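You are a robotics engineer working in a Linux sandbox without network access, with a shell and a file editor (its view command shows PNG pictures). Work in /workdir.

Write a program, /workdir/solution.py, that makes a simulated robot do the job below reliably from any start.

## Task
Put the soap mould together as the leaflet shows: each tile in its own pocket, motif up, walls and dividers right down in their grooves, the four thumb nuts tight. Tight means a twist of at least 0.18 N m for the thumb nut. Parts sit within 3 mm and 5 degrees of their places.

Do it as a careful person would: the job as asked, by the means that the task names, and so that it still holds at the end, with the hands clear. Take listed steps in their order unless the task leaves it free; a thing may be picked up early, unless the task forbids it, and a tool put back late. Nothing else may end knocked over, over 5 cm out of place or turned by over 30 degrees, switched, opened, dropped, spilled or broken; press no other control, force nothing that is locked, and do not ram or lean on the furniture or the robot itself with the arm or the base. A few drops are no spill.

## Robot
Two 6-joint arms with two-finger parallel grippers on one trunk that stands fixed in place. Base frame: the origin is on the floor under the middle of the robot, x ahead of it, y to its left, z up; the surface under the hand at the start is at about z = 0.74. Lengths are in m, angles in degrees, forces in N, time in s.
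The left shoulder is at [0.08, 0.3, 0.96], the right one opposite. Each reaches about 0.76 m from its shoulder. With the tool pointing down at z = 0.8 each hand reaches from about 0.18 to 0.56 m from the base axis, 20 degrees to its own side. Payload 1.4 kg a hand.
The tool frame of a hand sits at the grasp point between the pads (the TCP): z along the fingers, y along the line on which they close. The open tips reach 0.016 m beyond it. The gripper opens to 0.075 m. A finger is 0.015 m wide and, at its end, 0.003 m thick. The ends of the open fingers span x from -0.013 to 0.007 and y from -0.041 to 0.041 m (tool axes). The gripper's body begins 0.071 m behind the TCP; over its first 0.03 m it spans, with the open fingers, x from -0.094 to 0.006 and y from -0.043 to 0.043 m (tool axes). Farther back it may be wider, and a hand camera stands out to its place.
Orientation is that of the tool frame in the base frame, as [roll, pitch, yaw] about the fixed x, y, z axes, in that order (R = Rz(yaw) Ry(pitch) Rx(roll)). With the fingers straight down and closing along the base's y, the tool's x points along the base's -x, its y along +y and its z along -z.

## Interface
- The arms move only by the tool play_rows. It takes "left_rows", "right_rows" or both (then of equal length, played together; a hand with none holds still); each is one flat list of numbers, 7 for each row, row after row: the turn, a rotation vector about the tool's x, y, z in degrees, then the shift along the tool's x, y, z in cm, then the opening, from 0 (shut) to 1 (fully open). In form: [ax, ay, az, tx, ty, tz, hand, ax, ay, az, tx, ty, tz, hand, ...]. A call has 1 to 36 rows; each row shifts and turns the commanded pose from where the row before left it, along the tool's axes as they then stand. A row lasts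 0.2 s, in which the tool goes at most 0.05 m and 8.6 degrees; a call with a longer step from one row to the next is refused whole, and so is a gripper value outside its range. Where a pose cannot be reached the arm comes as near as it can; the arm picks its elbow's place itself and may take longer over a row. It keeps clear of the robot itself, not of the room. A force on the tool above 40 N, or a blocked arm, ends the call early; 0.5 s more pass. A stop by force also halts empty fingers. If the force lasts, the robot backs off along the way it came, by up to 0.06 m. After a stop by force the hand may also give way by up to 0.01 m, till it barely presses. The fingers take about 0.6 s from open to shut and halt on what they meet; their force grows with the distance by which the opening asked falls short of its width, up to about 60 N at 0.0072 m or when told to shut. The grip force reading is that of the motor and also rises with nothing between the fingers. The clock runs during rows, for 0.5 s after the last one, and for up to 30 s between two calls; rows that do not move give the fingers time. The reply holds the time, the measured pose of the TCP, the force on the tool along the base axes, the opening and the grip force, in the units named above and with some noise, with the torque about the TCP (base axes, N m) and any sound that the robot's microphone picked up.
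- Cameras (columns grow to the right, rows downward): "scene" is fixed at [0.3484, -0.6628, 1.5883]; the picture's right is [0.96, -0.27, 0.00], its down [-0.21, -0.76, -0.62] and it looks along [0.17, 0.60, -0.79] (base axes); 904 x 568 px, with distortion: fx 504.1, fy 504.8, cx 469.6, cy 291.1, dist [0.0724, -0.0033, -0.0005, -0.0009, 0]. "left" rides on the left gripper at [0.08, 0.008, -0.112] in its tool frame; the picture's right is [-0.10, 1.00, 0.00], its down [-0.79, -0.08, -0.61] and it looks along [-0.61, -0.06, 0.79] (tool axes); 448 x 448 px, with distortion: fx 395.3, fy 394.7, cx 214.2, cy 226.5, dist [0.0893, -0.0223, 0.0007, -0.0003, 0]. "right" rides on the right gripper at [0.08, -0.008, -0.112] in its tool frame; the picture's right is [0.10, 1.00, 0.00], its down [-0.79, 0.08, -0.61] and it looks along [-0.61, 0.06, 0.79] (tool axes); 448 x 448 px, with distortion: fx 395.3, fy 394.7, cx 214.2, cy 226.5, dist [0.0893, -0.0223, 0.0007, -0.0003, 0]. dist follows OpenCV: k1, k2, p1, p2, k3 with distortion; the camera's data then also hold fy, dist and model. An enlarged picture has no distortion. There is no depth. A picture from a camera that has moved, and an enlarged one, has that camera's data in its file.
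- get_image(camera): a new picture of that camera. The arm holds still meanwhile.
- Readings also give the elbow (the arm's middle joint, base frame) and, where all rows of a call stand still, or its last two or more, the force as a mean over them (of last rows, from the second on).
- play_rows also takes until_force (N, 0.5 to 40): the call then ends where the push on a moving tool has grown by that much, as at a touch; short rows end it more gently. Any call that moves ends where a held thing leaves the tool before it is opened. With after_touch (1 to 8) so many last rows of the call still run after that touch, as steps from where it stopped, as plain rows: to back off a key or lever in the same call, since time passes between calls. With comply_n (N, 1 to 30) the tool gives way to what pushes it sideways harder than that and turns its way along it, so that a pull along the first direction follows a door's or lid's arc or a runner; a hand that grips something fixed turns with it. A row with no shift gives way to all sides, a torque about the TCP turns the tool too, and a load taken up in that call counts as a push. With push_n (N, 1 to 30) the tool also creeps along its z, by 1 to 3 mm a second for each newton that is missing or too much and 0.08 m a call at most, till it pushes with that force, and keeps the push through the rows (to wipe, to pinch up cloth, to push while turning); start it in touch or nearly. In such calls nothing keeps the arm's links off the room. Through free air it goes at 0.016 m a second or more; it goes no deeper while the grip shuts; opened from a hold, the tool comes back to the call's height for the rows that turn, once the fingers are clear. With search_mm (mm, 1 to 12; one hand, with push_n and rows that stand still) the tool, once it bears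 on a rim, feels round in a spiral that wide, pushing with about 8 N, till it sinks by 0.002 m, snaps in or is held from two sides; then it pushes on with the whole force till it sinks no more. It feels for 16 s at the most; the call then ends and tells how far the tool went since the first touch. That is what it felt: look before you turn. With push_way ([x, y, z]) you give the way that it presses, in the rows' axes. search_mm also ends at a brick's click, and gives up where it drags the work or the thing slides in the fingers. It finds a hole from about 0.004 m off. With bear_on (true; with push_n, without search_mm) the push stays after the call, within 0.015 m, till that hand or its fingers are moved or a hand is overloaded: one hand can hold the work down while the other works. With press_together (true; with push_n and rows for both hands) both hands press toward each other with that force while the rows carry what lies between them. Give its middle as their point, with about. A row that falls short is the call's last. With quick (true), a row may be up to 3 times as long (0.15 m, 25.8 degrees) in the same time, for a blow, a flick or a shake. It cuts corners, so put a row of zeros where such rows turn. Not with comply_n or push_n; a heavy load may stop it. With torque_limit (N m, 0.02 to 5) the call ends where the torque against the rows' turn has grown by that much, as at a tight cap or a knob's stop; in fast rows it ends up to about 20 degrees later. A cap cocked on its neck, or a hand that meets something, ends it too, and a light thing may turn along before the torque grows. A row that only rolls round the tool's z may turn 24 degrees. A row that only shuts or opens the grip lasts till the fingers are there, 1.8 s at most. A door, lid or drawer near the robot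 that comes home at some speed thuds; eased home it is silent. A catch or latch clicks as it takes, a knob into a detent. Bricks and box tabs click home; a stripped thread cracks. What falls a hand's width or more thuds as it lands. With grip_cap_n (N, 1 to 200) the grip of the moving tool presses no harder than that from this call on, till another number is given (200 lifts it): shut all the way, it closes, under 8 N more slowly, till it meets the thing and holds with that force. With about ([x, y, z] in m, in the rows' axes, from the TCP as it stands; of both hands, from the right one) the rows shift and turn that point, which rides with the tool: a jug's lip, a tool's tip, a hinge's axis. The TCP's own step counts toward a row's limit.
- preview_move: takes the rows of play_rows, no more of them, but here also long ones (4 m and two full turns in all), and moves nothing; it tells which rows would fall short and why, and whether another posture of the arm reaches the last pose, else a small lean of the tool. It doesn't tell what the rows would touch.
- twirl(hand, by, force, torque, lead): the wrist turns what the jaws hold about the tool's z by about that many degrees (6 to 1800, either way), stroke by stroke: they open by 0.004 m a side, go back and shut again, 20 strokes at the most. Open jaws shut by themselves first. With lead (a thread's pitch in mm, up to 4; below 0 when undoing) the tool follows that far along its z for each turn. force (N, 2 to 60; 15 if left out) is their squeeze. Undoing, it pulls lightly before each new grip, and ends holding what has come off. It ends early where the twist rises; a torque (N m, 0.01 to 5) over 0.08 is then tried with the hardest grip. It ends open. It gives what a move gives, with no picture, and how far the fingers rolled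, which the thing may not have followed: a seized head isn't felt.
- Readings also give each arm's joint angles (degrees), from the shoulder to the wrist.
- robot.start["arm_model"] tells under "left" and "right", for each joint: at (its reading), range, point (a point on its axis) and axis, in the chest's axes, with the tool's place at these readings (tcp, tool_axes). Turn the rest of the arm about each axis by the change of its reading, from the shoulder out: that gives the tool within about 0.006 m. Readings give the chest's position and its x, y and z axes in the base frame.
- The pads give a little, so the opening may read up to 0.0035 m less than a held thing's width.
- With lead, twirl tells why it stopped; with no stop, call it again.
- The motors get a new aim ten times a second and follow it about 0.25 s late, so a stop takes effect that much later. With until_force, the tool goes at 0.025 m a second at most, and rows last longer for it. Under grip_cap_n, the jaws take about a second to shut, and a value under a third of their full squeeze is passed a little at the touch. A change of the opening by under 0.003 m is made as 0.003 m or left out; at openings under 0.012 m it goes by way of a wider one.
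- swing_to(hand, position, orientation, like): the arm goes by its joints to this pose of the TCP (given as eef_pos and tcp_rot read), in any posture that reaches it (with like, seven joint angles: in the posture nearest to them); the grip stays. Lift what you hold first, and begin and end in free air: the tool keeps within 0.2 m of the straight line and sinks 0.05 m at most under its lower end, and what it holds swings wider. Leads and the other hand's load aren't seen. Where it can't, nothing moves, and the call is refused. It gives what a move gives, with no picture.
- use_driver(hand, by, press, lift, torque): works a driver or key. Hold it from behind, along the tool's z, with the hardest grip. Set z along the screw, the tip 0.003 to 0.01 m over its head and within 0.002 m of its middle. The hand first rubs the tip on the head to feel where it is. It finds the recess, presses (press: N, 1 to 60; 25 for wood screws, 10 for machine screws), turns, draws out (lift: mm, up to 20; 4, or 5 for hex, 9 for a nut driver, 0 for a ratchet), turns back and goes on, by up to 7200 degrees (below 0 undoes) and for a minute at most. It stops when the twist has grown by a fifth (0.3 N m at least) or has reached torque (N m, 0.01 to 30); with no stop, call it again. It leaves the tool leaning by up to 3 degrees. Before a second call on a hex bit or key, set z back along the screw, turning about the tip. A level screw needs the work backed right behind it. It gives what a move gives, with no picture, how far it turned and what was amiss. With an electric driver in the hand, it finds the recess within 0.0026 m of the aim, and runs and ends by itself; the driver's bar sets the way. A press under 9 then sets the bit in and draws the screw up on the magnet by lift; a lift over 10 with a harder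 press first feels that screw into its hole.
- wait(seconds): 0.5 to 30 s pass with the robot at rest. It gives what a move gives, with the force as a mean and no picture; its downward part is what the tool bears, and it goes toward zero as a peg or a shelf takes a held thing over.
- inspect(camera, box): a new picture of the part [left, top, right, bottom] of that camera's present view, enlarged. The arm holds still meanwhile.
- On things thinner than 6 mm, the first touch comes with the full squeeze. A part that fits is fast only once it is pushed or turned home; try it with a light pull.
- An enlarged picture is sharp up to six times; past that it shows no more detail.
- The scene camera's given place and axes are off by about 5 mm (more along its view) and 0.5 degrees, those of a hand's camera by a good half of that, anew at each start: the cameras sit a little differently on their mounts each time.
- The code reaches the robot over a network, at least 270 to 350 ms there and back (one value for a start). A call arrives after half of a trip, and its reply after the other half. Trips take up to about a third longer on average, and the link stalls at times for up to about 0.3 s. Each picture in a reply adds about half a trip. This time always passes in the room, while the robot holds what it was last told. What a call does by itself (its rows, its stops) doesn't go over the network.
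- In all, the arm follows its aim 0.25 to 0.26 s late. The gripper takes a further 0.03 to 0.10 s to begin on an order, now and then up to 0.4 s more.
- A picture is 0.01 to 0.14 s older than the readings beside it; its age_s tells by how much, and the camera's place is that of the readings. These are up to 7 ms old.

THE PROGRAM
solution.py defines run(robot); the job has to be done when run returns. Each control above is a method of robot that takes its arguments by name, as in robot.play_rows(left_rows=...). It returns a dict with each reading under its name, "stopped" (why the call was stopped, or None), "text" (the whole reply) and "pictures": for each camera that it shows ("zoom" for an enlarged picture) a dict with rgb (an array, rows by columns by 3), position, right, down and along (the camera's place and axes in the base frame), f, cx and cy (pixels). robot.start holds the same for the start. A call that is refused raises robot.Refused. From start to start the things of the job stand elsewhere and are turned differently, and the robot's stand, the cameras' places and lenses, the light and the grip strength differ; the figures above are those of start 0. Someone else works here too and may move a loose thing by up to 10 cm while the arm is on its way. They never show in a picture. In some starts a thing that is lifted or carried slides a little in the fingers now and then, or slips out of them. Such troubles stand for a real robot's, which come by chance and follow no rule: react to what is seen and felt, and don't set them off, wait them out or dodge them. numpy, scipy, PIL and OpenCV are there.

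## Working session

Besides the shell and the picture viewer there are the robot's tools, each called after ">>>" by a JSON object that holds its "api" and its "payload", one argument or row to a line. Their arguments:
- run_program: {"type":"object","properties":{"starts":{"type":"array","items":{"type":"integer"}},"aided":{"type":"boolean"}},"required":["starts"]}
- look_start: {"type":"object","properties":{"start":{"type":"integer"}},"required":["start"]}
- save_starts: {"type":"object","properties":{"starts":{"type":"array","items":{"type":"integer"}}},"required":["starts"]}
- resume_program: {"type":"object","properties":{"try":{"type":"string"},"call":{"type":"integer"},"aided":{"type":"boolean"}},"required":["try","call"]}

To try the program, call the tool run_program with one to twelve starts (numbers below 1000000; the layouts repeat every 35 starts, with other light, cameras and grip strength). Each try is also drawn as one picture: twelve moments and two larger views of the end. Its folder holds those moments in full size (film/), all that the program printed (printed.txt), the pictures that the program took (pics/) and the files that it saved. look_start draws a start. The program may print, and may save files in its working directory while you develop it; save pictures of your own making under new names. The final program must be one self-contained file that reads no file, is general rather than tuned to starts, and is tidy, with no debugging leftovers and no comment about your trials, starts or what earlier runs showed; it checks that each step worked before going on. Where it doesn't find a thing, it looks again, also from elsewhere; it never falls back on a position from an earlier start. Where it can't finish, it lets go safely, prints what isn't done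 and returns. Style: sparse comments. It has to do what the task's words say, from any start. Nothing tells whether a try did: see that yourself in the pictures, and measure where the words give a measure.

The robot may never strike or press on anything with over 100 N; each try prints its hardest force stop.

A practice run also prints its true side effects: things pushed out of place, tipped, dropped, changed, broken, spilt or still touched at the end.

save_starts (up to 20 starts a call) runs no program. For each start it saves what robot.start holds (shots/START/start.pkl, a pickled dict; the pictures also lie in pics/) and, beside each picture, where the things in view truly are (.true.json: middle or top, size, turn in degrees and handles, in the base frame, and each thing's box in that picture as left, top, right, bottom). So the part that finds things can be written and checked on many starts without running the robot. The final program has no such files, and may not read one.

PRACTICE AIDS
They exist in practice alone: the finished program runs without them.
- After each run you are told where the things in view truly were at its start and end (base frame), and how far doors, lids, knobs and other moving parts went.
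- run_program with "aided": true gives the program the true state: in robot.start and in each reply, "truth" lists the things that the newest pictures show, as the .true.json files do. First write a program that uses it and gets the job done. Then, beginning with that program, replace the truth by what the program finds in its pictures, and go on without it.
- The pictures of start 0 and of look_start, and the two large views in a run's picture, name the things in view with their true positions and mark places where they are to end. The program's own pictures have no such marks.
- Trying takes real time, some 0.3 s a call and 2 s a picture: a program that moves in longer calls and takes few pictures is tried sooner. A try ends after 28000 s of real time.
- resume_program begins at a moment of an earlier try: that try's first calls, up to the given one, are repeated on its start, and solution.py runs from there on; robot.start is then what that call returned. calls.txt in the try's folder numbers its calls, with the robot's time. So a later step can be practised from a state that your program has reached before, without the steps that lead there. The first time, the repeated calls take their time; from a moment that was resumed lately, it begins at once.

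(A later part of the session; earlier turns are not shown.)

```bash
cd /workdir && cat runs/025_start7/solution.py | sed -n '/^def nut_at/,$p'; cat dev/layouts.py; cat dev/h3.py; cat dev/sv.py; cat dev/s0.py; ls pics | head -50
```

```text
def nut_at(job,where,part): return (tw(inverse(job.base.world@where)@part.world)).round(1)
def tau(rig,arm):
    F=np.array(rig.reply[arm.name+'_ft_force']); M=np.array(rig.reply[arm.name+'_moment']); r=arm.read[:3,0]*.044
    return 'Mz %.2f tau6 %.2f'%(M[2],(M+np.cross(r,F))[2]),F
def run(robot):
    robot=Tap(robot); job=resume(robot); rig=job.rig; arm=rig.right
    arms,part,where=job.info
    job.press(arm,[arm.tool.T]*6,3); job.watch(arms,part,.5); say('pressed',nut_at(job,where,part))
    job.park(rig.left)
    DBG['quiet']=('watch',)
    def span(p):
        yaws=np.arctan2(*(p-arm.foot)[1::-1])+np.arange(150,-150,-2)*DEG
        ok=arm.ease(arm.solve([downward(a,0,p) for a in yaws]))>3*DEG
        runs=[list(g) for k,g in itertools.groupby(range(len(ok)),lambda i:ok[i]) if k]
        r=max(runs,key=len); return yaws[r[0]],yaws[r[-1]]
    z=nut_at(job,where,part)[2]*MM
    def centre(): return (job.base.world@where)[:3,3]+UP*(z+.019)
    hi,lo=span(centre()); say('span',hi/DEG,lo/DEG)
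    for i in range(14):
        a=lo+wrap(np.arctan2(-arm.tool.T[1,0],-arm.tool.T[0,0])-lo-2)+2
        arm.asked=0; n=int((a-lo)/(13*DEG))+1
        path=[arm.read]+rig.reachable(arm,[downward(y,0,centre()-UP*(a-y)/6283) for y in np.linspace(a,lo,n+1)[1:]])
        st=rig.play({arm:path},quick=True,grip_cap_n=12,torque_limit=.3)
        t=tau(rig,arm); w=arm.opening; off=(arm.tool.T[:3,3]-centre())*1e3; b=lo+wrap(np.arctan2(-arm.tool.T[1,0],-arm.tool.T[0,0])-lo-2)+2
        if i==0: arm.held=None; part.attach(job.base); job.placed.append(part); part.T=raised(where,z)
        arm.asked=.042; n=int((hi-b)/(22*DEG))+1
        rig.play({arm:[arm.read]+rig.reachable(arm,[downward(y,0,centre()) for y in np.linspace(b,hi,n+1)[1:]])},quick=True)
        B=job.base.T.copy(); mould=[job.base]+job.placed
        fit=Fit([rig.look(arm)],mould,{part:spread((0,0,1),0),job.base:on_table(2,.7),arm.tool:spread(.7,.15)},job.things,spacing=3)
        DBG['quiet']=('run',); fit.search([job.base,arm.tool],mould,2000).search([part],[part],100).refine(); arm.keep_fix()
        z=nut_at(job,where,part)[2]*MM
        say(i,'turned %.0f'%((a-b)/DEG),*t,'w %.1f'%(w*1e3),'off',off.round(1),'z %.2f'%(z*1e3),'%.2f/%d'%fit.support(part),'base',tw(inverse(B)@job.base.T)[[0,1,5]].round(1),rig.reply['t'])
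        checkpoint(job)
        if st: break
    print(' '*2100+'.')
import json,pickle,numpy as np,cv2
def things(s):
    t=json.load(open(f'/workdir/shots/{s}/pics/000_scene.true.json'))['things']
    for c in ['left','right']:
        for x in json.load(open(f'/workdir/shots/{s}/pics/000_{c}.true.json'))['things']:
            if not any(y['name']==x['name'] and y['centre']==x['centre'] for y in t): t.append(x)
    return t
if __name__=='__main__':
    S=230
    W=np.full((9*190,4*400,3),255,np.uint8)
    for s in range(35):
        ox,oy=(s%4)*400,(s//4)*190
        def P(p): return (int(ox+200-p[1]*S),int(oy+205-p[0]*S))
        for sg in (1,-1):
            pts=[P((0.06+0.52*np.cos(a),sg*0.3+0.52*np.sin(a))) for a in np.linspace(-1.4,1.4,30)]
            cv2.polylines(W,[np.array(pts)],False,(200,200,255))
        for x in things(s):
            a=np.radians(x['yaw']);R=np.array([[np.cos(a),-np.sin(a)],[np.sin(a),np.cos(a)]])
            c=np.array([[1,1],[1,-1],[-1,-1],[-1,1]])*np.array(x['size'][:2])/2@R.T+x['centre'][:2]
            cv2.polylines(W,[np.array([P(p) for p in c])],True,(0,0,0))
            if x['name']=='mould base': cv2.circle(W,P(R@[0,-0.1]+x['centre'][:2]),3,(0,0,255),-1)
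        cv2.putText(W,str(s),(ox+10,oy+30),0,0.7,(255,0,0))
    cv2.imwrite('/workdir/pics/layouts.png',W)
    st={}
    for s in range(35):
        for x in things(s):
            c=x['centre']; st.setdefault(x['name'],[]).append([c[0],c[1],np.hypot(c[0]-.06,c[1]-.3),np.hypot(c[0]-.06,c[1]+.3),x['yaw']%180])
    for k,v in st.items():
        v=np.array(v); print(k,len(v),v.min(0).round(2),v.max(0).round(2))
from sv import *
import resource
def rep(found,truth):
    o=[]
    for th in found:
        u=min([u for u in truth if u.name==th.name] or [None],key=lambda u:gap(th.world,u.world)[0] if u else 0)
        if u is None or th.kind=='nut': o.append('%s(%.2f)'%(th.name[:3],getattr(th,'value',0))); continue
        d=gap(th.world,u.world)[0]*1e3; a=wrap(yaw_of(th.world)-yaw_of(u.world),2*np.pi if 'wall' in th.kind or th.kind=='base' else np.pi)/DEG
        o.append(('%s(%.2f)'%(th.name[:3],getattr(th,'value',0)))+(' !%.0f/%.0f'%(d,a) if d>7 or abs(a)>2 else ''))
    return ' '.join(o)
for s in list(map(int,sys.argv[1:])) or STARTS:
    D=load(s); V=D['hand']; del D['cal']; t=time.time(); I=np.eye(4)
    b=Thing('base',I); f=detect([D['zoom']],[b],[]); o=rep(f,D['truth'])
    b=Thing('base',I); f=detect([D['scene']],[b],[]); print(s,'scene:',o,rep(f,D['truth']),'%.1fs'%(time.time()-t))
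    known=detect(V,[b],[])
    rack=Thing('rack',I); div=[Thing(k,shift(y=y,z=.006),parent=rack) for k,y in zip(('long divider','cross divider','cross divider'),RACK_SLOTS)]
    if find_rack(V,rack,div,known): known+=[rack]+div
    rack.value=examine(V,rack,on_table(1,1),known,div)
    W=[Thing('tile',I,c) for c in POCKETS]+[Thing(k,I) for k in ['bar']*2+['long wall']*2+['end wall']*2+['nut']*4]
    known+=detect(V,W,known)
    print('  ',len(known),rep(known,D['truth']),'%.1fs'%(time.time()-t),resource.getrusage(0).ru_maxrss//1000)
from core import *
STARTS=[36,44,47,51,53,54,58,61]
def mk(d):
    v=View(d,Node(d['C']),[Thing(k,T) for k,T in d['screens']],spread(1.3,.22) if d['rgb'].shape[1]<500 else spread((3,3,12),.3)); v.free=np.unpackbits(d['free'])[:v.free.size].reshape(v.free.shape); return v
def load(s,run='027'):
    o=pickle.load(open(f'/workdir/runs/{run}_start{s}/log.pkl','rb'))
    return dict(scene=mk(o['scene']),zoom=mk(o['zoom']),hand=[mk(d) for d in o['hand']],cal=[mk(d) for d in o['cal']],truth=truth_things(o['truth']))
if __name__=='__main__':
    D=load(int(sys.argv[1])); t=time.time(); D['hand'][0].edge_maps(2); print(time.time()-t)
    sheet([v.rgb[...,::-1] for v in D['hand']]+[D['zoom'].rgb[:,166:737,::-1]],'/workdir/pics/s.png',5,300)
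from core import *
from layouts import things as tt
def start(s): return pickle.load(open(f'/workdir/shots/{s}/start.pkl','rb'))
def ray(p,u):
    K=np.array([[p['f'],0,p['cx']],[0,p.get('fy',p['f']),p['cy']],[0,0,1]]); x=cv2.undistortPoints(np.array([[u]],float),K,np.array(p['dist']))[0,0]
    C=camera_pose(p); return C[:3,3],unit(C[:3,:3]@np.r_[x,1])
def rectify(v,z,x0=.1,x1=.9,y0=-.75,y1=.65,k=500):
    X,Y=np.meshgrid(x1-np.arange(int((x1-x0)*k))/k,y1-np.arange(int((y1-y0)*k))/k,indexing='ij')
    uv=v.project(np.stack([X,Y,0*X+z],-1)).astype(np.float32); return cv2.remap(v.rgb[...,::-1],uv[...,0],uv[...,1],cv2.INTER_LINEAR)
if __name__=='__main__':
    A=np.zeros((3,3));b=np.zeros(3)
    for s,u in ((24,(619,465)),(19,(593,511)),(0,(297,541))):
        o,d=ray(start(s)['pictures']['scene'],u); print([ (o+d*(z-o[2])/d[2]).round(3) for z in (.87,.893)])
    ims=[]
    for s in range(35):
        p=start(s)['pictures']['scene']; im=rectify(View(p,Node(camera_pose(p))),.745,.1,.6,-.35,.35,420)
        for x in (.2,.3,.4): cv2.line(im,(0,int((.6-x)*420)),(12,int((.6-x)*420)),(0,255,255)); cv2.line(im,(280,int((.6-x)*420)),(294,int((.6-x)*420)),(0,255,255))
        cv2.putText(im,str(s),(4,14),0,.5,(0,255,255)); ims.append(im)
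    sheet(ims,'../pics/s.png',6,210)
layouts.png
s.png
sheet0.png
sheet1.png
sheet2.png
```

View /workdir/start0/pics/000_scene.png

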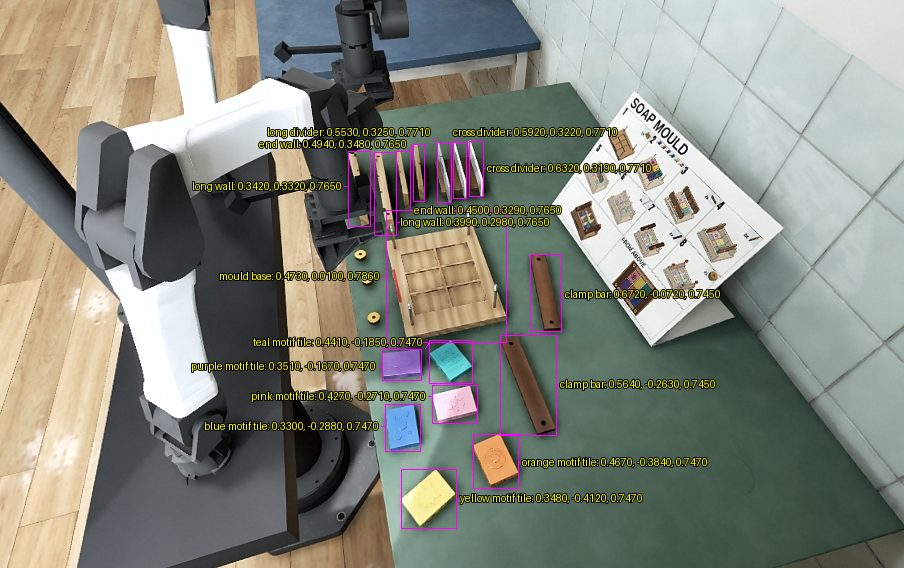

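View /workdir/pics/layouts.png

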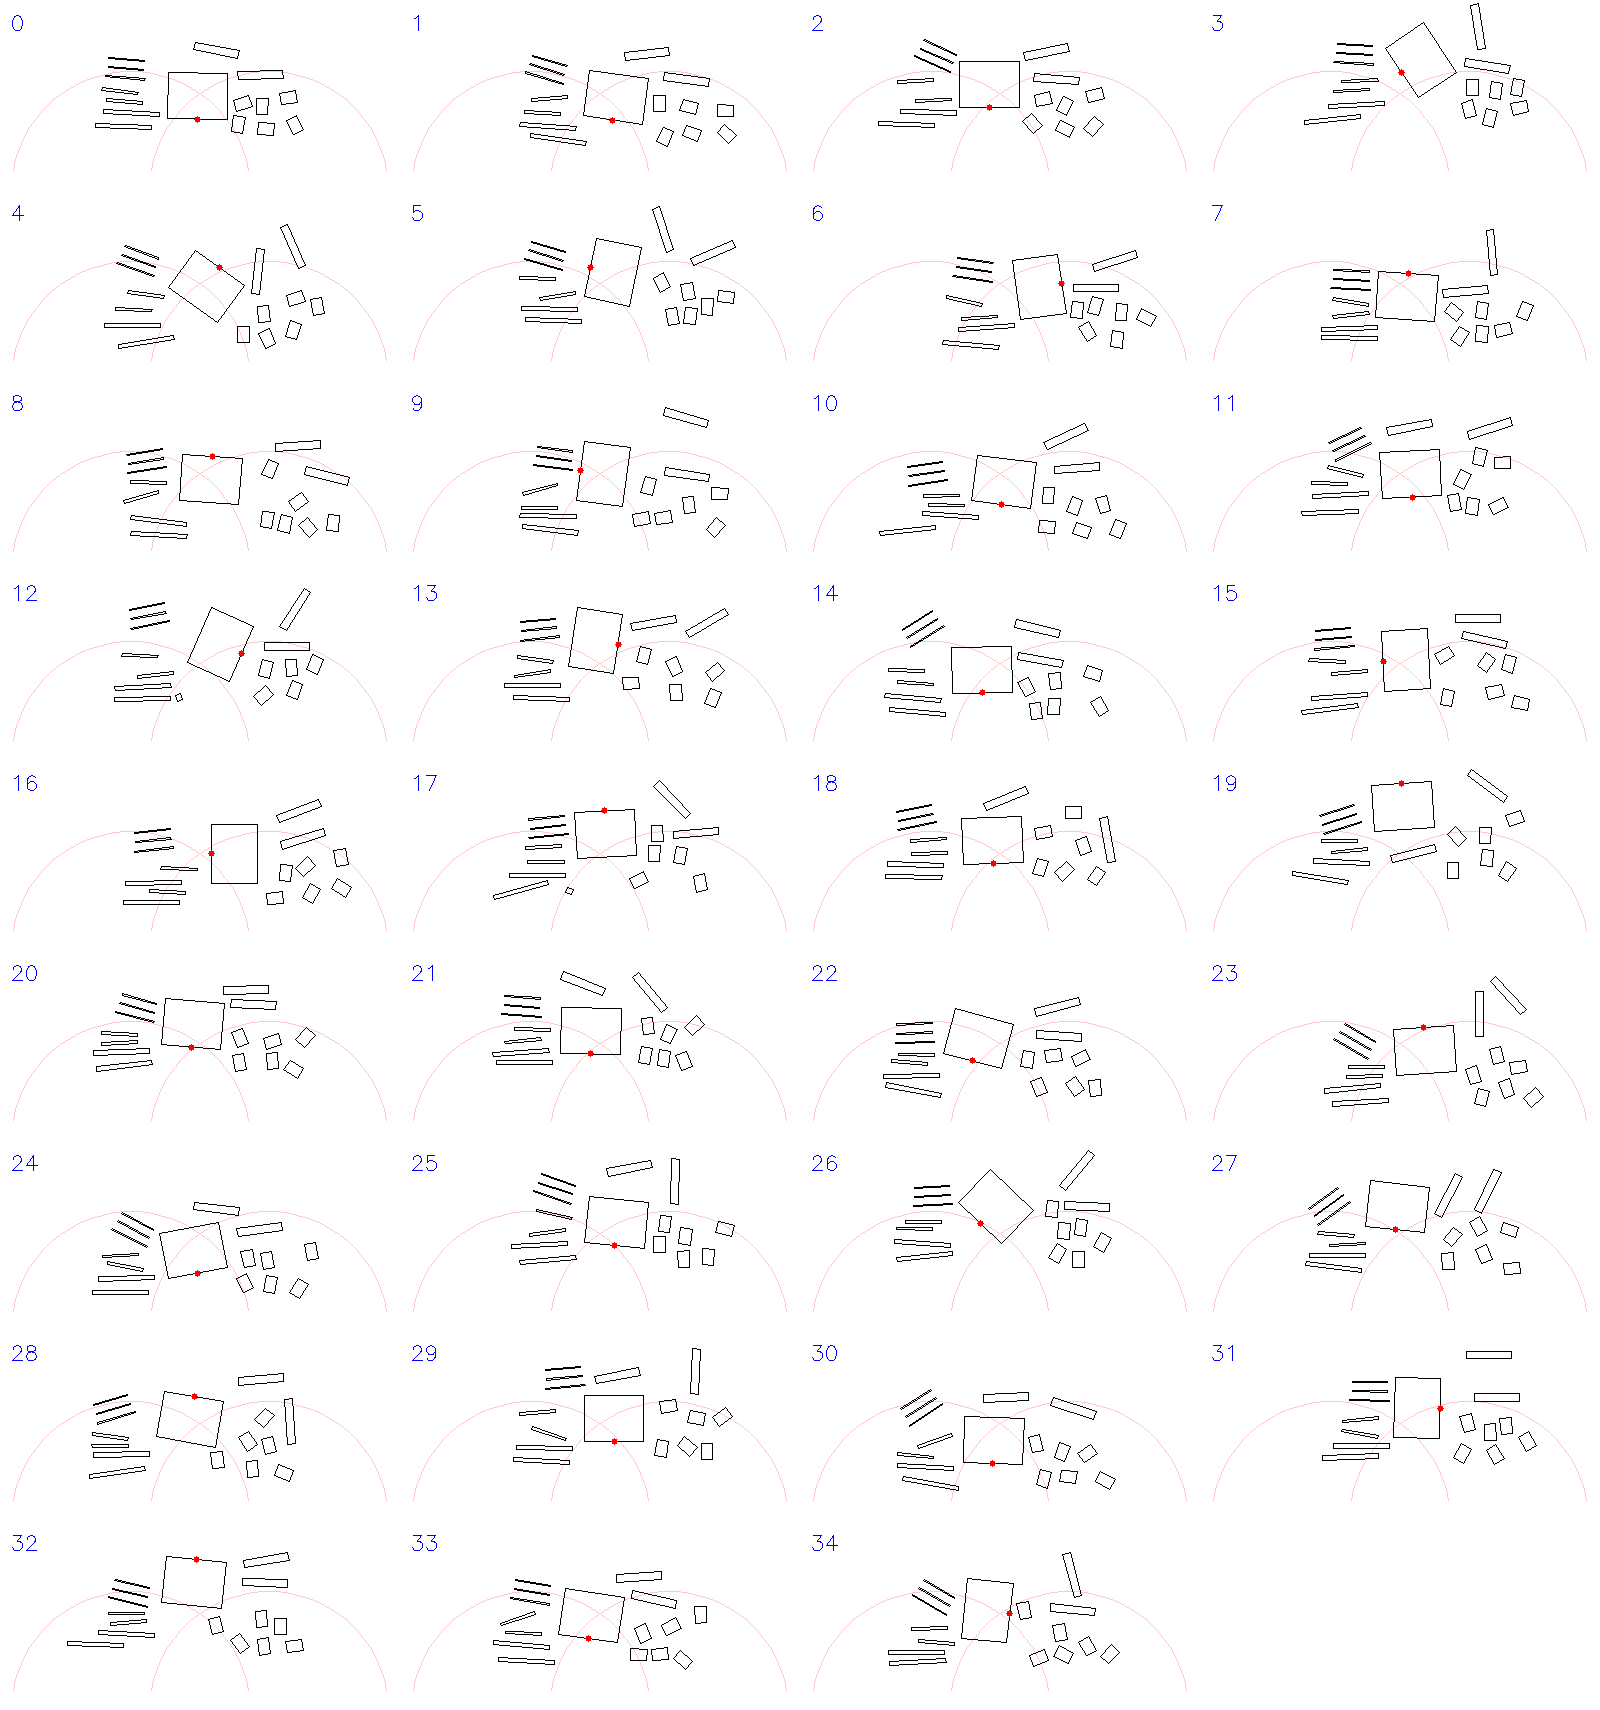

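```bash
cd /workdir && ls runs; cut -c1-200 runs/025_start7/printed.txt | grep -v '^ *\.*$' | tail -32; cut -c1-170 runs/026_start7/printed.txt | grep -v '^ *\.*$' | tail -32
```

```text
003_start1
004_start1
005_start0
006_start0
007_start0
007_start11
008_start0
009_start0
010_start12
011_start0
011_start11
012_start0
013_start0
013_start11
013_start14
014_start14
014_start24
014_start30
014_start7
015_start7
016_start0
016_start24
016_start7
017_start7
018_start7
019_start7
020_start7
021_start7
022_start7
023_start7
024_start7
025_start7
026_start7
027_start36
027_start38
027_start44
027_start47
027_start51
027_start53
027_start54
027_start57
027_start58
027_start61
027_start66
027_start68
[442 12s]   play right 6 pos [ 334.87 -125.34  847.  ] off [-1.5   0.61 -7.2 ] [0.2 0.1 0.1] F [-2.2, -1.0, 1.9] w 24.3
[444 17s]  fit watch 0.83/1121 nut 0.78/90 [-0.4  0.  -0.5  0.   0.  -0. ]|base 0.87/235 [-0.1  0.4  0.   0.   0.   0.1] [-0.3 -0.6 -0.5 -0.   0.1  0.1] [-0.4  0.4 -0.5  0.  -0.1 -0. ]
[444 17s] pressed [-0.7 -0.3 -4.7 -0.2  0.7  0.2]
[445 38s] span 146.0476624610632 -91.9523375389368
[448 51s] 0 turned 67 Mz 0.04 tau6 0.10 [-1.3 -1.9  5.2] w 25.0 off [0.8 1.2 1.6] z -4.80 0.81/121 base [-1.5  0.4  0. ] 709.3
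[448 51s] checkpoint
[451 78s] 1 turned 236 Mz 0.01 tau6 -0.12 [ 2.9  1.8 -2.5] w 24.0 off [ 1.4  0.8 -1.6] z -5.60 0.83/117 base [ 0.5 -0.6 -0. ] 719.5
[451 78s] checkpoint
[454 102s] 2 turned 236 Mz 0.08 tau6 0.09 [-0.2 -0.8  3.8] w 25.0 off [-0.   1.   0.4] z -6.10 0.81/118 base [-0.3  0.6  0. ] 729.9
[454 102s] checkpoint
[457 127s] 3 turned 236 Mz 0.04 tau6 -0.07 [2.5 0.8 2.7] w 24.0 off [0.9 1.7 0.2] z -6.80 0.81/121 base [ 1.2 -0.7  0. ] 740.1
[457 127s] checkpoint
[460 147s] 4 turned 236 Mz 0.02 tau6 -0.09 [ 2.4  0.7 -1.4] w 25.0 off [ 0.   0.2 -1.2] z -7.40 0.81/115 base [-0.6  0.8  0.1] 750.6
[460 147s] checkpoint
[463 170s] 5 turned 236 Mz 0.05 tau6 0.00 [ 1.1 -0.1  2.3] w 24.0 off [0.7 0.6 1.1] z -8.20 0.77/122 base [-0.2 -0.6 -0.1] 761.0
[463 170s] checkpoint
[466 192s] 6 turned 237 Mz 0.09 tau6 -0.07 [ 3.5  1.2 -0.7] w 24.6 off [ 0.3  0.4 -0.8] z -8.50 0.54/116 base [-0.3  0.9 -0. ] 771.5
[466 192s] checkpoint
[469 215s] 7 turned 237 Mz 0.03 tau6 0.06 [-0.7 -1.1  1.4] w 24.0 off [1.6 0.7 0.2] z -9.30 0.79/120 base [ 0.1 -0.9 -0. ] 782.1
[469 215s] checkpoint
[472 236s] 8 turned 236 Mz 0.03 tau6 0.03 [ 0.1 -0.6  1.7] w 25.0 off [ 0.1  0.7 -0.6] z -10.00 0.74/121 base [0.4 0.3 0.1] 792.4
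[472 236s] checkpoint
[475 258s] 9 turned 235 Mz 0.26 tau6 0.16 [2.2 0.8 1.1] w 24.3 off [0.1 0.  0.2] z -10.60 0.70/121 base [1.  0.6 0.1] 802.5
[475 258s] checkpoint
[478 282s] 10 turned 235 Mz 0.17 tau6 0.14 [ 0.8 -1.7  2.8] w 24.3 off [ 0.2 -0.1 -0.8] z -10.80 0.76/119 base [-0.4  0.3 -0.1] 815.2
[478 282s] checkpoint
[481 304s] 11 turned 235 Mz 0.17 tau6 0.17 [ 0.  -1.3  0.2] w 24.3 off [ 0.5 -0.3 -1. ] z -10.70 0.73/121 base [-0.5 -0.8 -0. ] 827.9
[481 304s] checkpoint
[484 327s] 12 turned 235 Mz 0.20 tau6 0.03 [3.8 0.7 0.3] w 24.3 off [ 0.1  0.6 -0.6] z -11.50 0.59/121 base [-0.1  0.  -0.5] 840.6
[484 327s] checkpoint
[487 350s] 13 turned 235 Mz 0.12 tau6 0.09 [ 0.7 -0.4  0.9] w 24.3 off [ 1.1 -0.7 -0.2] z -11.80 0.69/120 base [-1.5 -1.3 -0.3] 853.7
[487 350s] checkpoint
[475 304s] resumed /workdir/runs/025_start7/ck/475.pkl
[475 304s] span 146.0675921284335 -91.93240787156651
[477 314s] 22 cmd 6.0 got 5.2 Mz 0.07 tau6 0.07 [ 0.8 -0.5  0.4] w 24.6 18.8 [-0.1 -0.3  0.3]
[478 321s] 22 cmd 12.0 got 12.5 Mz 0.02 tau6 -0.10 [-2.1 -1.8  1.5] w 24.0 19.4 [-0.5 -0.   0.2]
[479 328s] 22 cmd 18.0 got 17.0 Mz 0.16 tau6 0.05 [-1.7 -2.   2.9] w 23.7 18.8 [-0.3 -0.2 -0. ]
[480 334s] 22 cmd 24.0 got 23.5 Mz 0.24 tau6 0.18 [-1.  -1.1  1.8] w 23.7 19.8 [ 0.  -0.5  0.3]
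[481 340s] 22 cmd 30.0 got 29.9 Mz 0.26 tau6 0.19 [-1.2 -0.9  0.4] w 24.3 20.0 [-0.2  0.1  0.1]
[482 346s] 22 cmd 36.0 got 36.4 Mz 0.21 tau6 0.13 [-1.6 -0.9  1.3] w 24.6 22.7 [ 0.2 -0.7 -0. ]
[483 352s] 22 cmd 42.0 got 42.2 Mz 0.13 tau6 0.11 [ 0.1 -1.8  1.9] w 24.6 23.2 [-0.3  0.3  0. ]
[484 355s] open Mz -0.02 tau6 -0.12 [-2.  -1.1  0. ]
[485 356s] base [-2.7 -1.6 -0.7] [ 0.   0.  -9.8  0.   0.   0. ]
[487 368s] 35 cmd 48.0 got 46.7 Mz 0.11 tau6 0.07 [-0.7 -1.1 -3.8] w 24.6 30.3 [-0.1  2.2 -1.1]
[488 374s] 35 cmd 54.0 got 54.8 Mz 0.00 tau6 -0.11 [-2.5 -1.4 -5.5] w 24.0 27.9 [ 0.4  1.3 -0.5]
[489 382s] 35 cmd 60.0 got 59.1 Mz 0.15 tau6 0.16 [ 0.2  0.6 -4.2] w 23.7 30.1 [-0.   1.9 -0.1]
[490 388s] 35 cmd 66.0 got 65.0 Mz 0.36 tau6 0.22 [-3.1  0.8 -5. ] w 23.7 30.7 [ 0.3  0.8 -0.1]
[491 395s] 35 cmd 72.0 got 72.0 Mz 0.35 tau6 0.26 [-1.6  1.9 -3.5] w 24.0 32.6 [ 0.2  0.  -0.1]
[492 400s] 35 cmd 78.0 got 78.2 Mz 0.30 tau6 0.19 [-2.6  0.4 -6.4] w 24.3 34.8 [-0.1 -0.3  0.2]
[493 403s] open Mz 0.05 tau6 0.06 [ 0.3  0.3 -1.4]
[494 404s] base [ 0.2 -0.1 -0.1] [  0.    0.  -10.7   0.    0.    0. ]
[496 412s] 200 cmd 84.0 got 81.8 Mz 0.39 tau6 0.32 [-2.5 -1.9  0.7] w 24.3 51.2 [-0.5 -3.1  0.6]
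[497 419s] 200 cmd 90.0 got 91.0 Mz 0.24 tau6 0.21 [-1.2 -0.8  1.5] w 24.3 51.9 [-0.  -0.8  0.8]
[498 425s] 200 cmd 96.0 got 96.6 Mz 0.12 tau6 0.03 [-2.5  0.   2.6] w 23.7 52.2 [0.8 0.2 0.8]
[499 430s] 200 cmd 102.0 got 101.2 Mz 0.27 tau6 0.25 [-1.1 -0.4  3.8] w 23.4 52.3 [1.2 0.6 0.6]
[500 436s] 200 cmd 108.0 got 106.6 Mz 0.49 tau6 0.45 [2.5 3.5 7.4] w 23.4 52.0 [1.5 0.6 0.5]
[501 442s] 200 cmd 114.0 got 113.7 Mz 0.59 tau6 0.55 [-1.   0.3  6.6] w 23.7 52.1 [1.4 0.4 0.2]
[502 447s] 200 cmd 120.0 got 119.8 Mz 0.61 tau6 0.60 [2.7 1.9 8.7] w 24.0 52.2 [ 0.7 -0.   0. ]
[503 453s] 200 cmd 126.0 got 126.2 Mz 0.43 tau6 0.51 [ 0.7 -1.6  7.4] w 24.3 52.2 [-0.2  0.2 -0.1]
[504 456s] open Mz 0.03 tau6 0.07 [ 0.4 -0.8  0.8]
[505 457s] base [0.7 0.5 0.2] [ 0.   0.  -9.9  0.   0.  -0. ]
```

```bash
cd /workdir && grep -h -i "stopped" runs/*/printed.txt | sed 's/^\[[^]]*\]//' | cut -c1-200 | sort | uniq -c | sort -rn | head -12; grep -h " w " runs/019_start7/printed.txt | cut -c1-160 | head -8; grep -v ' fit ' runs/019_start7/printed.txt | cut -c1-150 | head -40
```

```text
      8  STOPPED play_rows stopped in row 3 (left hand): it sank and bears again, or is held from two sides; the commanded pose is now the measured one
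      1 chest axes: [[1.0, 0.0, 0.0], [0.0, 1.0, 0.0], [0.0, 0.0, 1.0]] dict_keys([]) dict_keys(['stopped', 'text', 't', 'left_eef_pos', 'left_tcp_rot', 'left_ft_force', 'left_moment', 'left_opening', 'left_f
      1  play_rows TEXT ['t: 489.4', "left joints allow a turn about the tool's z of: [80.0, -160.0]", 'the left tool went since the first touch: [0.0004, -0.0012, -0.0063]', 'stopped in row 3 (left hand): it
      1  play_rows TEXT ['t: 482.0', "left joints allow a turn about the tool's z of: [80.0, -160.0]", 'the left tool went since the first touch: [-0.0003, -0.0018, -0.0094]', 'stopped in row 3 (left hand): i
      1  play_rows TEXT ['t: 469.1', "left joints allow a turn about the tool's z of: [80.0, -160.0]", 'the left tool went since the first touch: [-0.0002, -0.0017, -0.005]', 'stopped in row 3 (left hand): it
      1  play_rows TEXT ['t: 462.4', "left joints allow a turn about the tool's z of: [80.0, -160.0]", 'the left tool went since the first touch: [0.0016, 0.0007, -0.0064]', 'stopped in row 3 (left hand): it 
      1  play_rows TEXT ['t: 290.1', "left joints allow a turn about the tool's z of: [150.0, -90.0]", 'the left tool went since the first touch: [0.0015, 0.0, -0.0075]', 'stopped in row 3 (left hand): it san
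      1  play_rows TEXT ['t: 283.9', "left joints allow a turn about the tool's z of: [150.0, -90.0]", 'the left tool went since the first touch: [0.0017, -0.0008, -0.0075]', 'stopped in row 3 (left hand): it
      1  play_rows TEXT ['t: 277.0', "left joints allow a turn about the tool's z of: [150.0, -90.0]", 'the left tool went since the first touch: [0.0024, 0.0001, -0.0081]', 'stopped in row 3 (left hand): it 
      1  play_rows TEXT ['t: 236.1', "left joints allow a turn about the tool's z of: [50.0, -60.0]", 'the left tool went since the first touch: [-0.001, -0.0026, -0.0712]', 'stopped in row 3 (left hand): it 
      1  TROUBLE stopped in row 5 (left hand): the held thing left the tool; the commanded pose is now the measured one
      1  TROUBLE stopped in row 4 (right hand): the held thing left the tool; the commanded pose is now the measured one
[214 170s]   play left 16 pos [ 416.54 -116.46  805.58] off [ 0.59  0.52 -3.5 ] [-0.  -0.3 -0. ] F [-4.6, 5.3, 7.8] w 11.5
[138 0s] resumed /workdir/runs/016_start7/ck/138.pkl
[138 0s] PLAN end wall cost 0.0 grasp [ 0.6  -0.   47.01] tilt -5 open 0.03 0.0s
[156 35s]    hover [-0.3  1.2  2.4 -0.2  0.6  2.2]
[159 39s]    hover [ 0.7 -0.1  1.5  0.7 -0.5  1.7]
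[164 46s]    hover [-0.5  0.1  4.4 -0.5  0.   3.8]
[167 52s]    dip 0 [ 1.  -0.7 -2.1  1.1 -0.8 -1.1] [0.8, -0.6, -1.0] lag [-0.71  0.8   2.37]
[170 67s]    dip 1 [-0.4  0.2 -4.1 -0.4  0.3 -4.5] [-1.1, 1.7, -0.3] lag [ 0.33 -0.36 -0.29]
[173 80s]    down 0 [ 0.8 -0.1  0.5  0.7  0.2  1.4] [2.1, 0.1, 3.6] lag [-0.49  0.03  0.91]
[177 87s]   CHECK end wall [ 0.1  0.1 -0.2  0.1  0.1  1.5]
[177 87s] checkpoint
[177 87s] PLAN end wall cost 7.6 grasp [-5.87  0.   47.79] tilt 25 open 0.03 0.0s
[197 121s]    hover [ 2.4 -2.7  6.6  2.4 -2.9  7.2]
[202 129s]    hover [-1.4  2.2  0.9 -1.3  2.   0.7]
[207 135s]    hover [-0.3  0.6  2.5 -0.3  0.3  2.4]
[210 141s]    dip 0 [-0.6  1.2 -5.4 -0.7  1.8 -5.6] [2.6, -2.6, 0.0] lag [-0.52  0.85 -1.5 ]
[213 155s]    down 0 [0.4 0.5 2.1 0.4 0.5 2.1] [0.3, 0.0, 0.0] lag [0.39 0.51 2.08]
[214 170s]   play left 16 pos [ 416.54 -116.46  805.58] off [ 0.59  0.52 -3.5 ] [-0.  -0.3 -0. ] F [-4.6, 5.3, 7.8] w 11.5
[216 175s]    down 1 [ 1.2  0.9 -0.2  1.2  0.6  0.5] [-4.6, 5.3, 7.8] lag [1.03 0.51 0.14]
[220 183s]   CHECK end wall [ 1.   0.5 -1.1  1.1  0.   0.2]
[220 183s] checkpoint
[220 183s] PLAN long divider cost 0.1 grasp [ 1.95 -0.   49.39] tilt -10 open 0.023 0.0s
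[240 216s]    hover [-2.5  0.3  3.5 -2.5 -0.4  2.7]
[245 221s]    hover [0.7 0.2 1.6 0.7 0.3 1.6]
[248 228s]    dip 0 [ 0.7  0.1 -2.   0.7 -0.1 -1.8] [0.3, 0.6, 0.5] lag [-0.    0.62  2.13]
[251 241s]    dip 1 [-0.3 -0.1 -5.1 -0.3  0.1 -5.3] [0.9, -1.3, 0.3] lag [-0.01 -0.29 -1.18]
[254 249s]    down 0 [-0.6 -0.1  1.1 -0.6 -0.2 -0.2] [1.6, 0.2, 3.3] lag [ 0.41 -0.28  0.45]
[258 256s]   CHECK long divider [-0.4 -0.3  0.5 -0.4  0.   0.1]
[258 256s] checkpoint
[258 256s] PLAN cross divider cost 0.6 grasp [-16.05  -0.    49.39] tilt -10 open 0.023 0.1s
[278 292s]    hover [-0.   0.3  2.4 -0.   0.5  2.1]
[281 299s]    dip 0 [ 0.6 -0.3 -4.9  0.6 -0.1 -4.8] [2.8, -1.8, -0.4] lag [-0.54  0.29 -0.84]
[284 311s]    down 0 [-0.6  0.2  0.4 -0.6  0.3  0.2] [-3.8, 3.6, 0.5] lag [ 0.46 -0.27  0.33]
[288 320s]   CHECK cross divider [-0.6  0.2  0.1 -0.6 -0.   0.1]
[288 320s] checkpoint
[288 320s] PLAN cross divider cost 1.3 grasp [-22.6    0.    49.79] tilt 20 open 0.023 0.0s
[308 351s]    hover [ 0.9  0.2  2.   0.9 -0.   2.1]
[313 357s]    hover [-0.4  1.6  1.5 -0.4  1.3  1.1]
[318 363s]    hover [0.6 0.6 3.6 0.6 1.  4.1]
[321 369s]    dip 0 [ 0.8  0.5 -2.4  0.7  0.9 -1.8] [-0.8, 0.1, 1.6] lag [0.58 0.54 1.82]
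[324 383s]    dip 1 [ 0.1  0.4 -5.4  0.1 -0.4 -5.8] [0.1, -0.6, 0.5] lag [ 0.29  0.02 -1.54]
```

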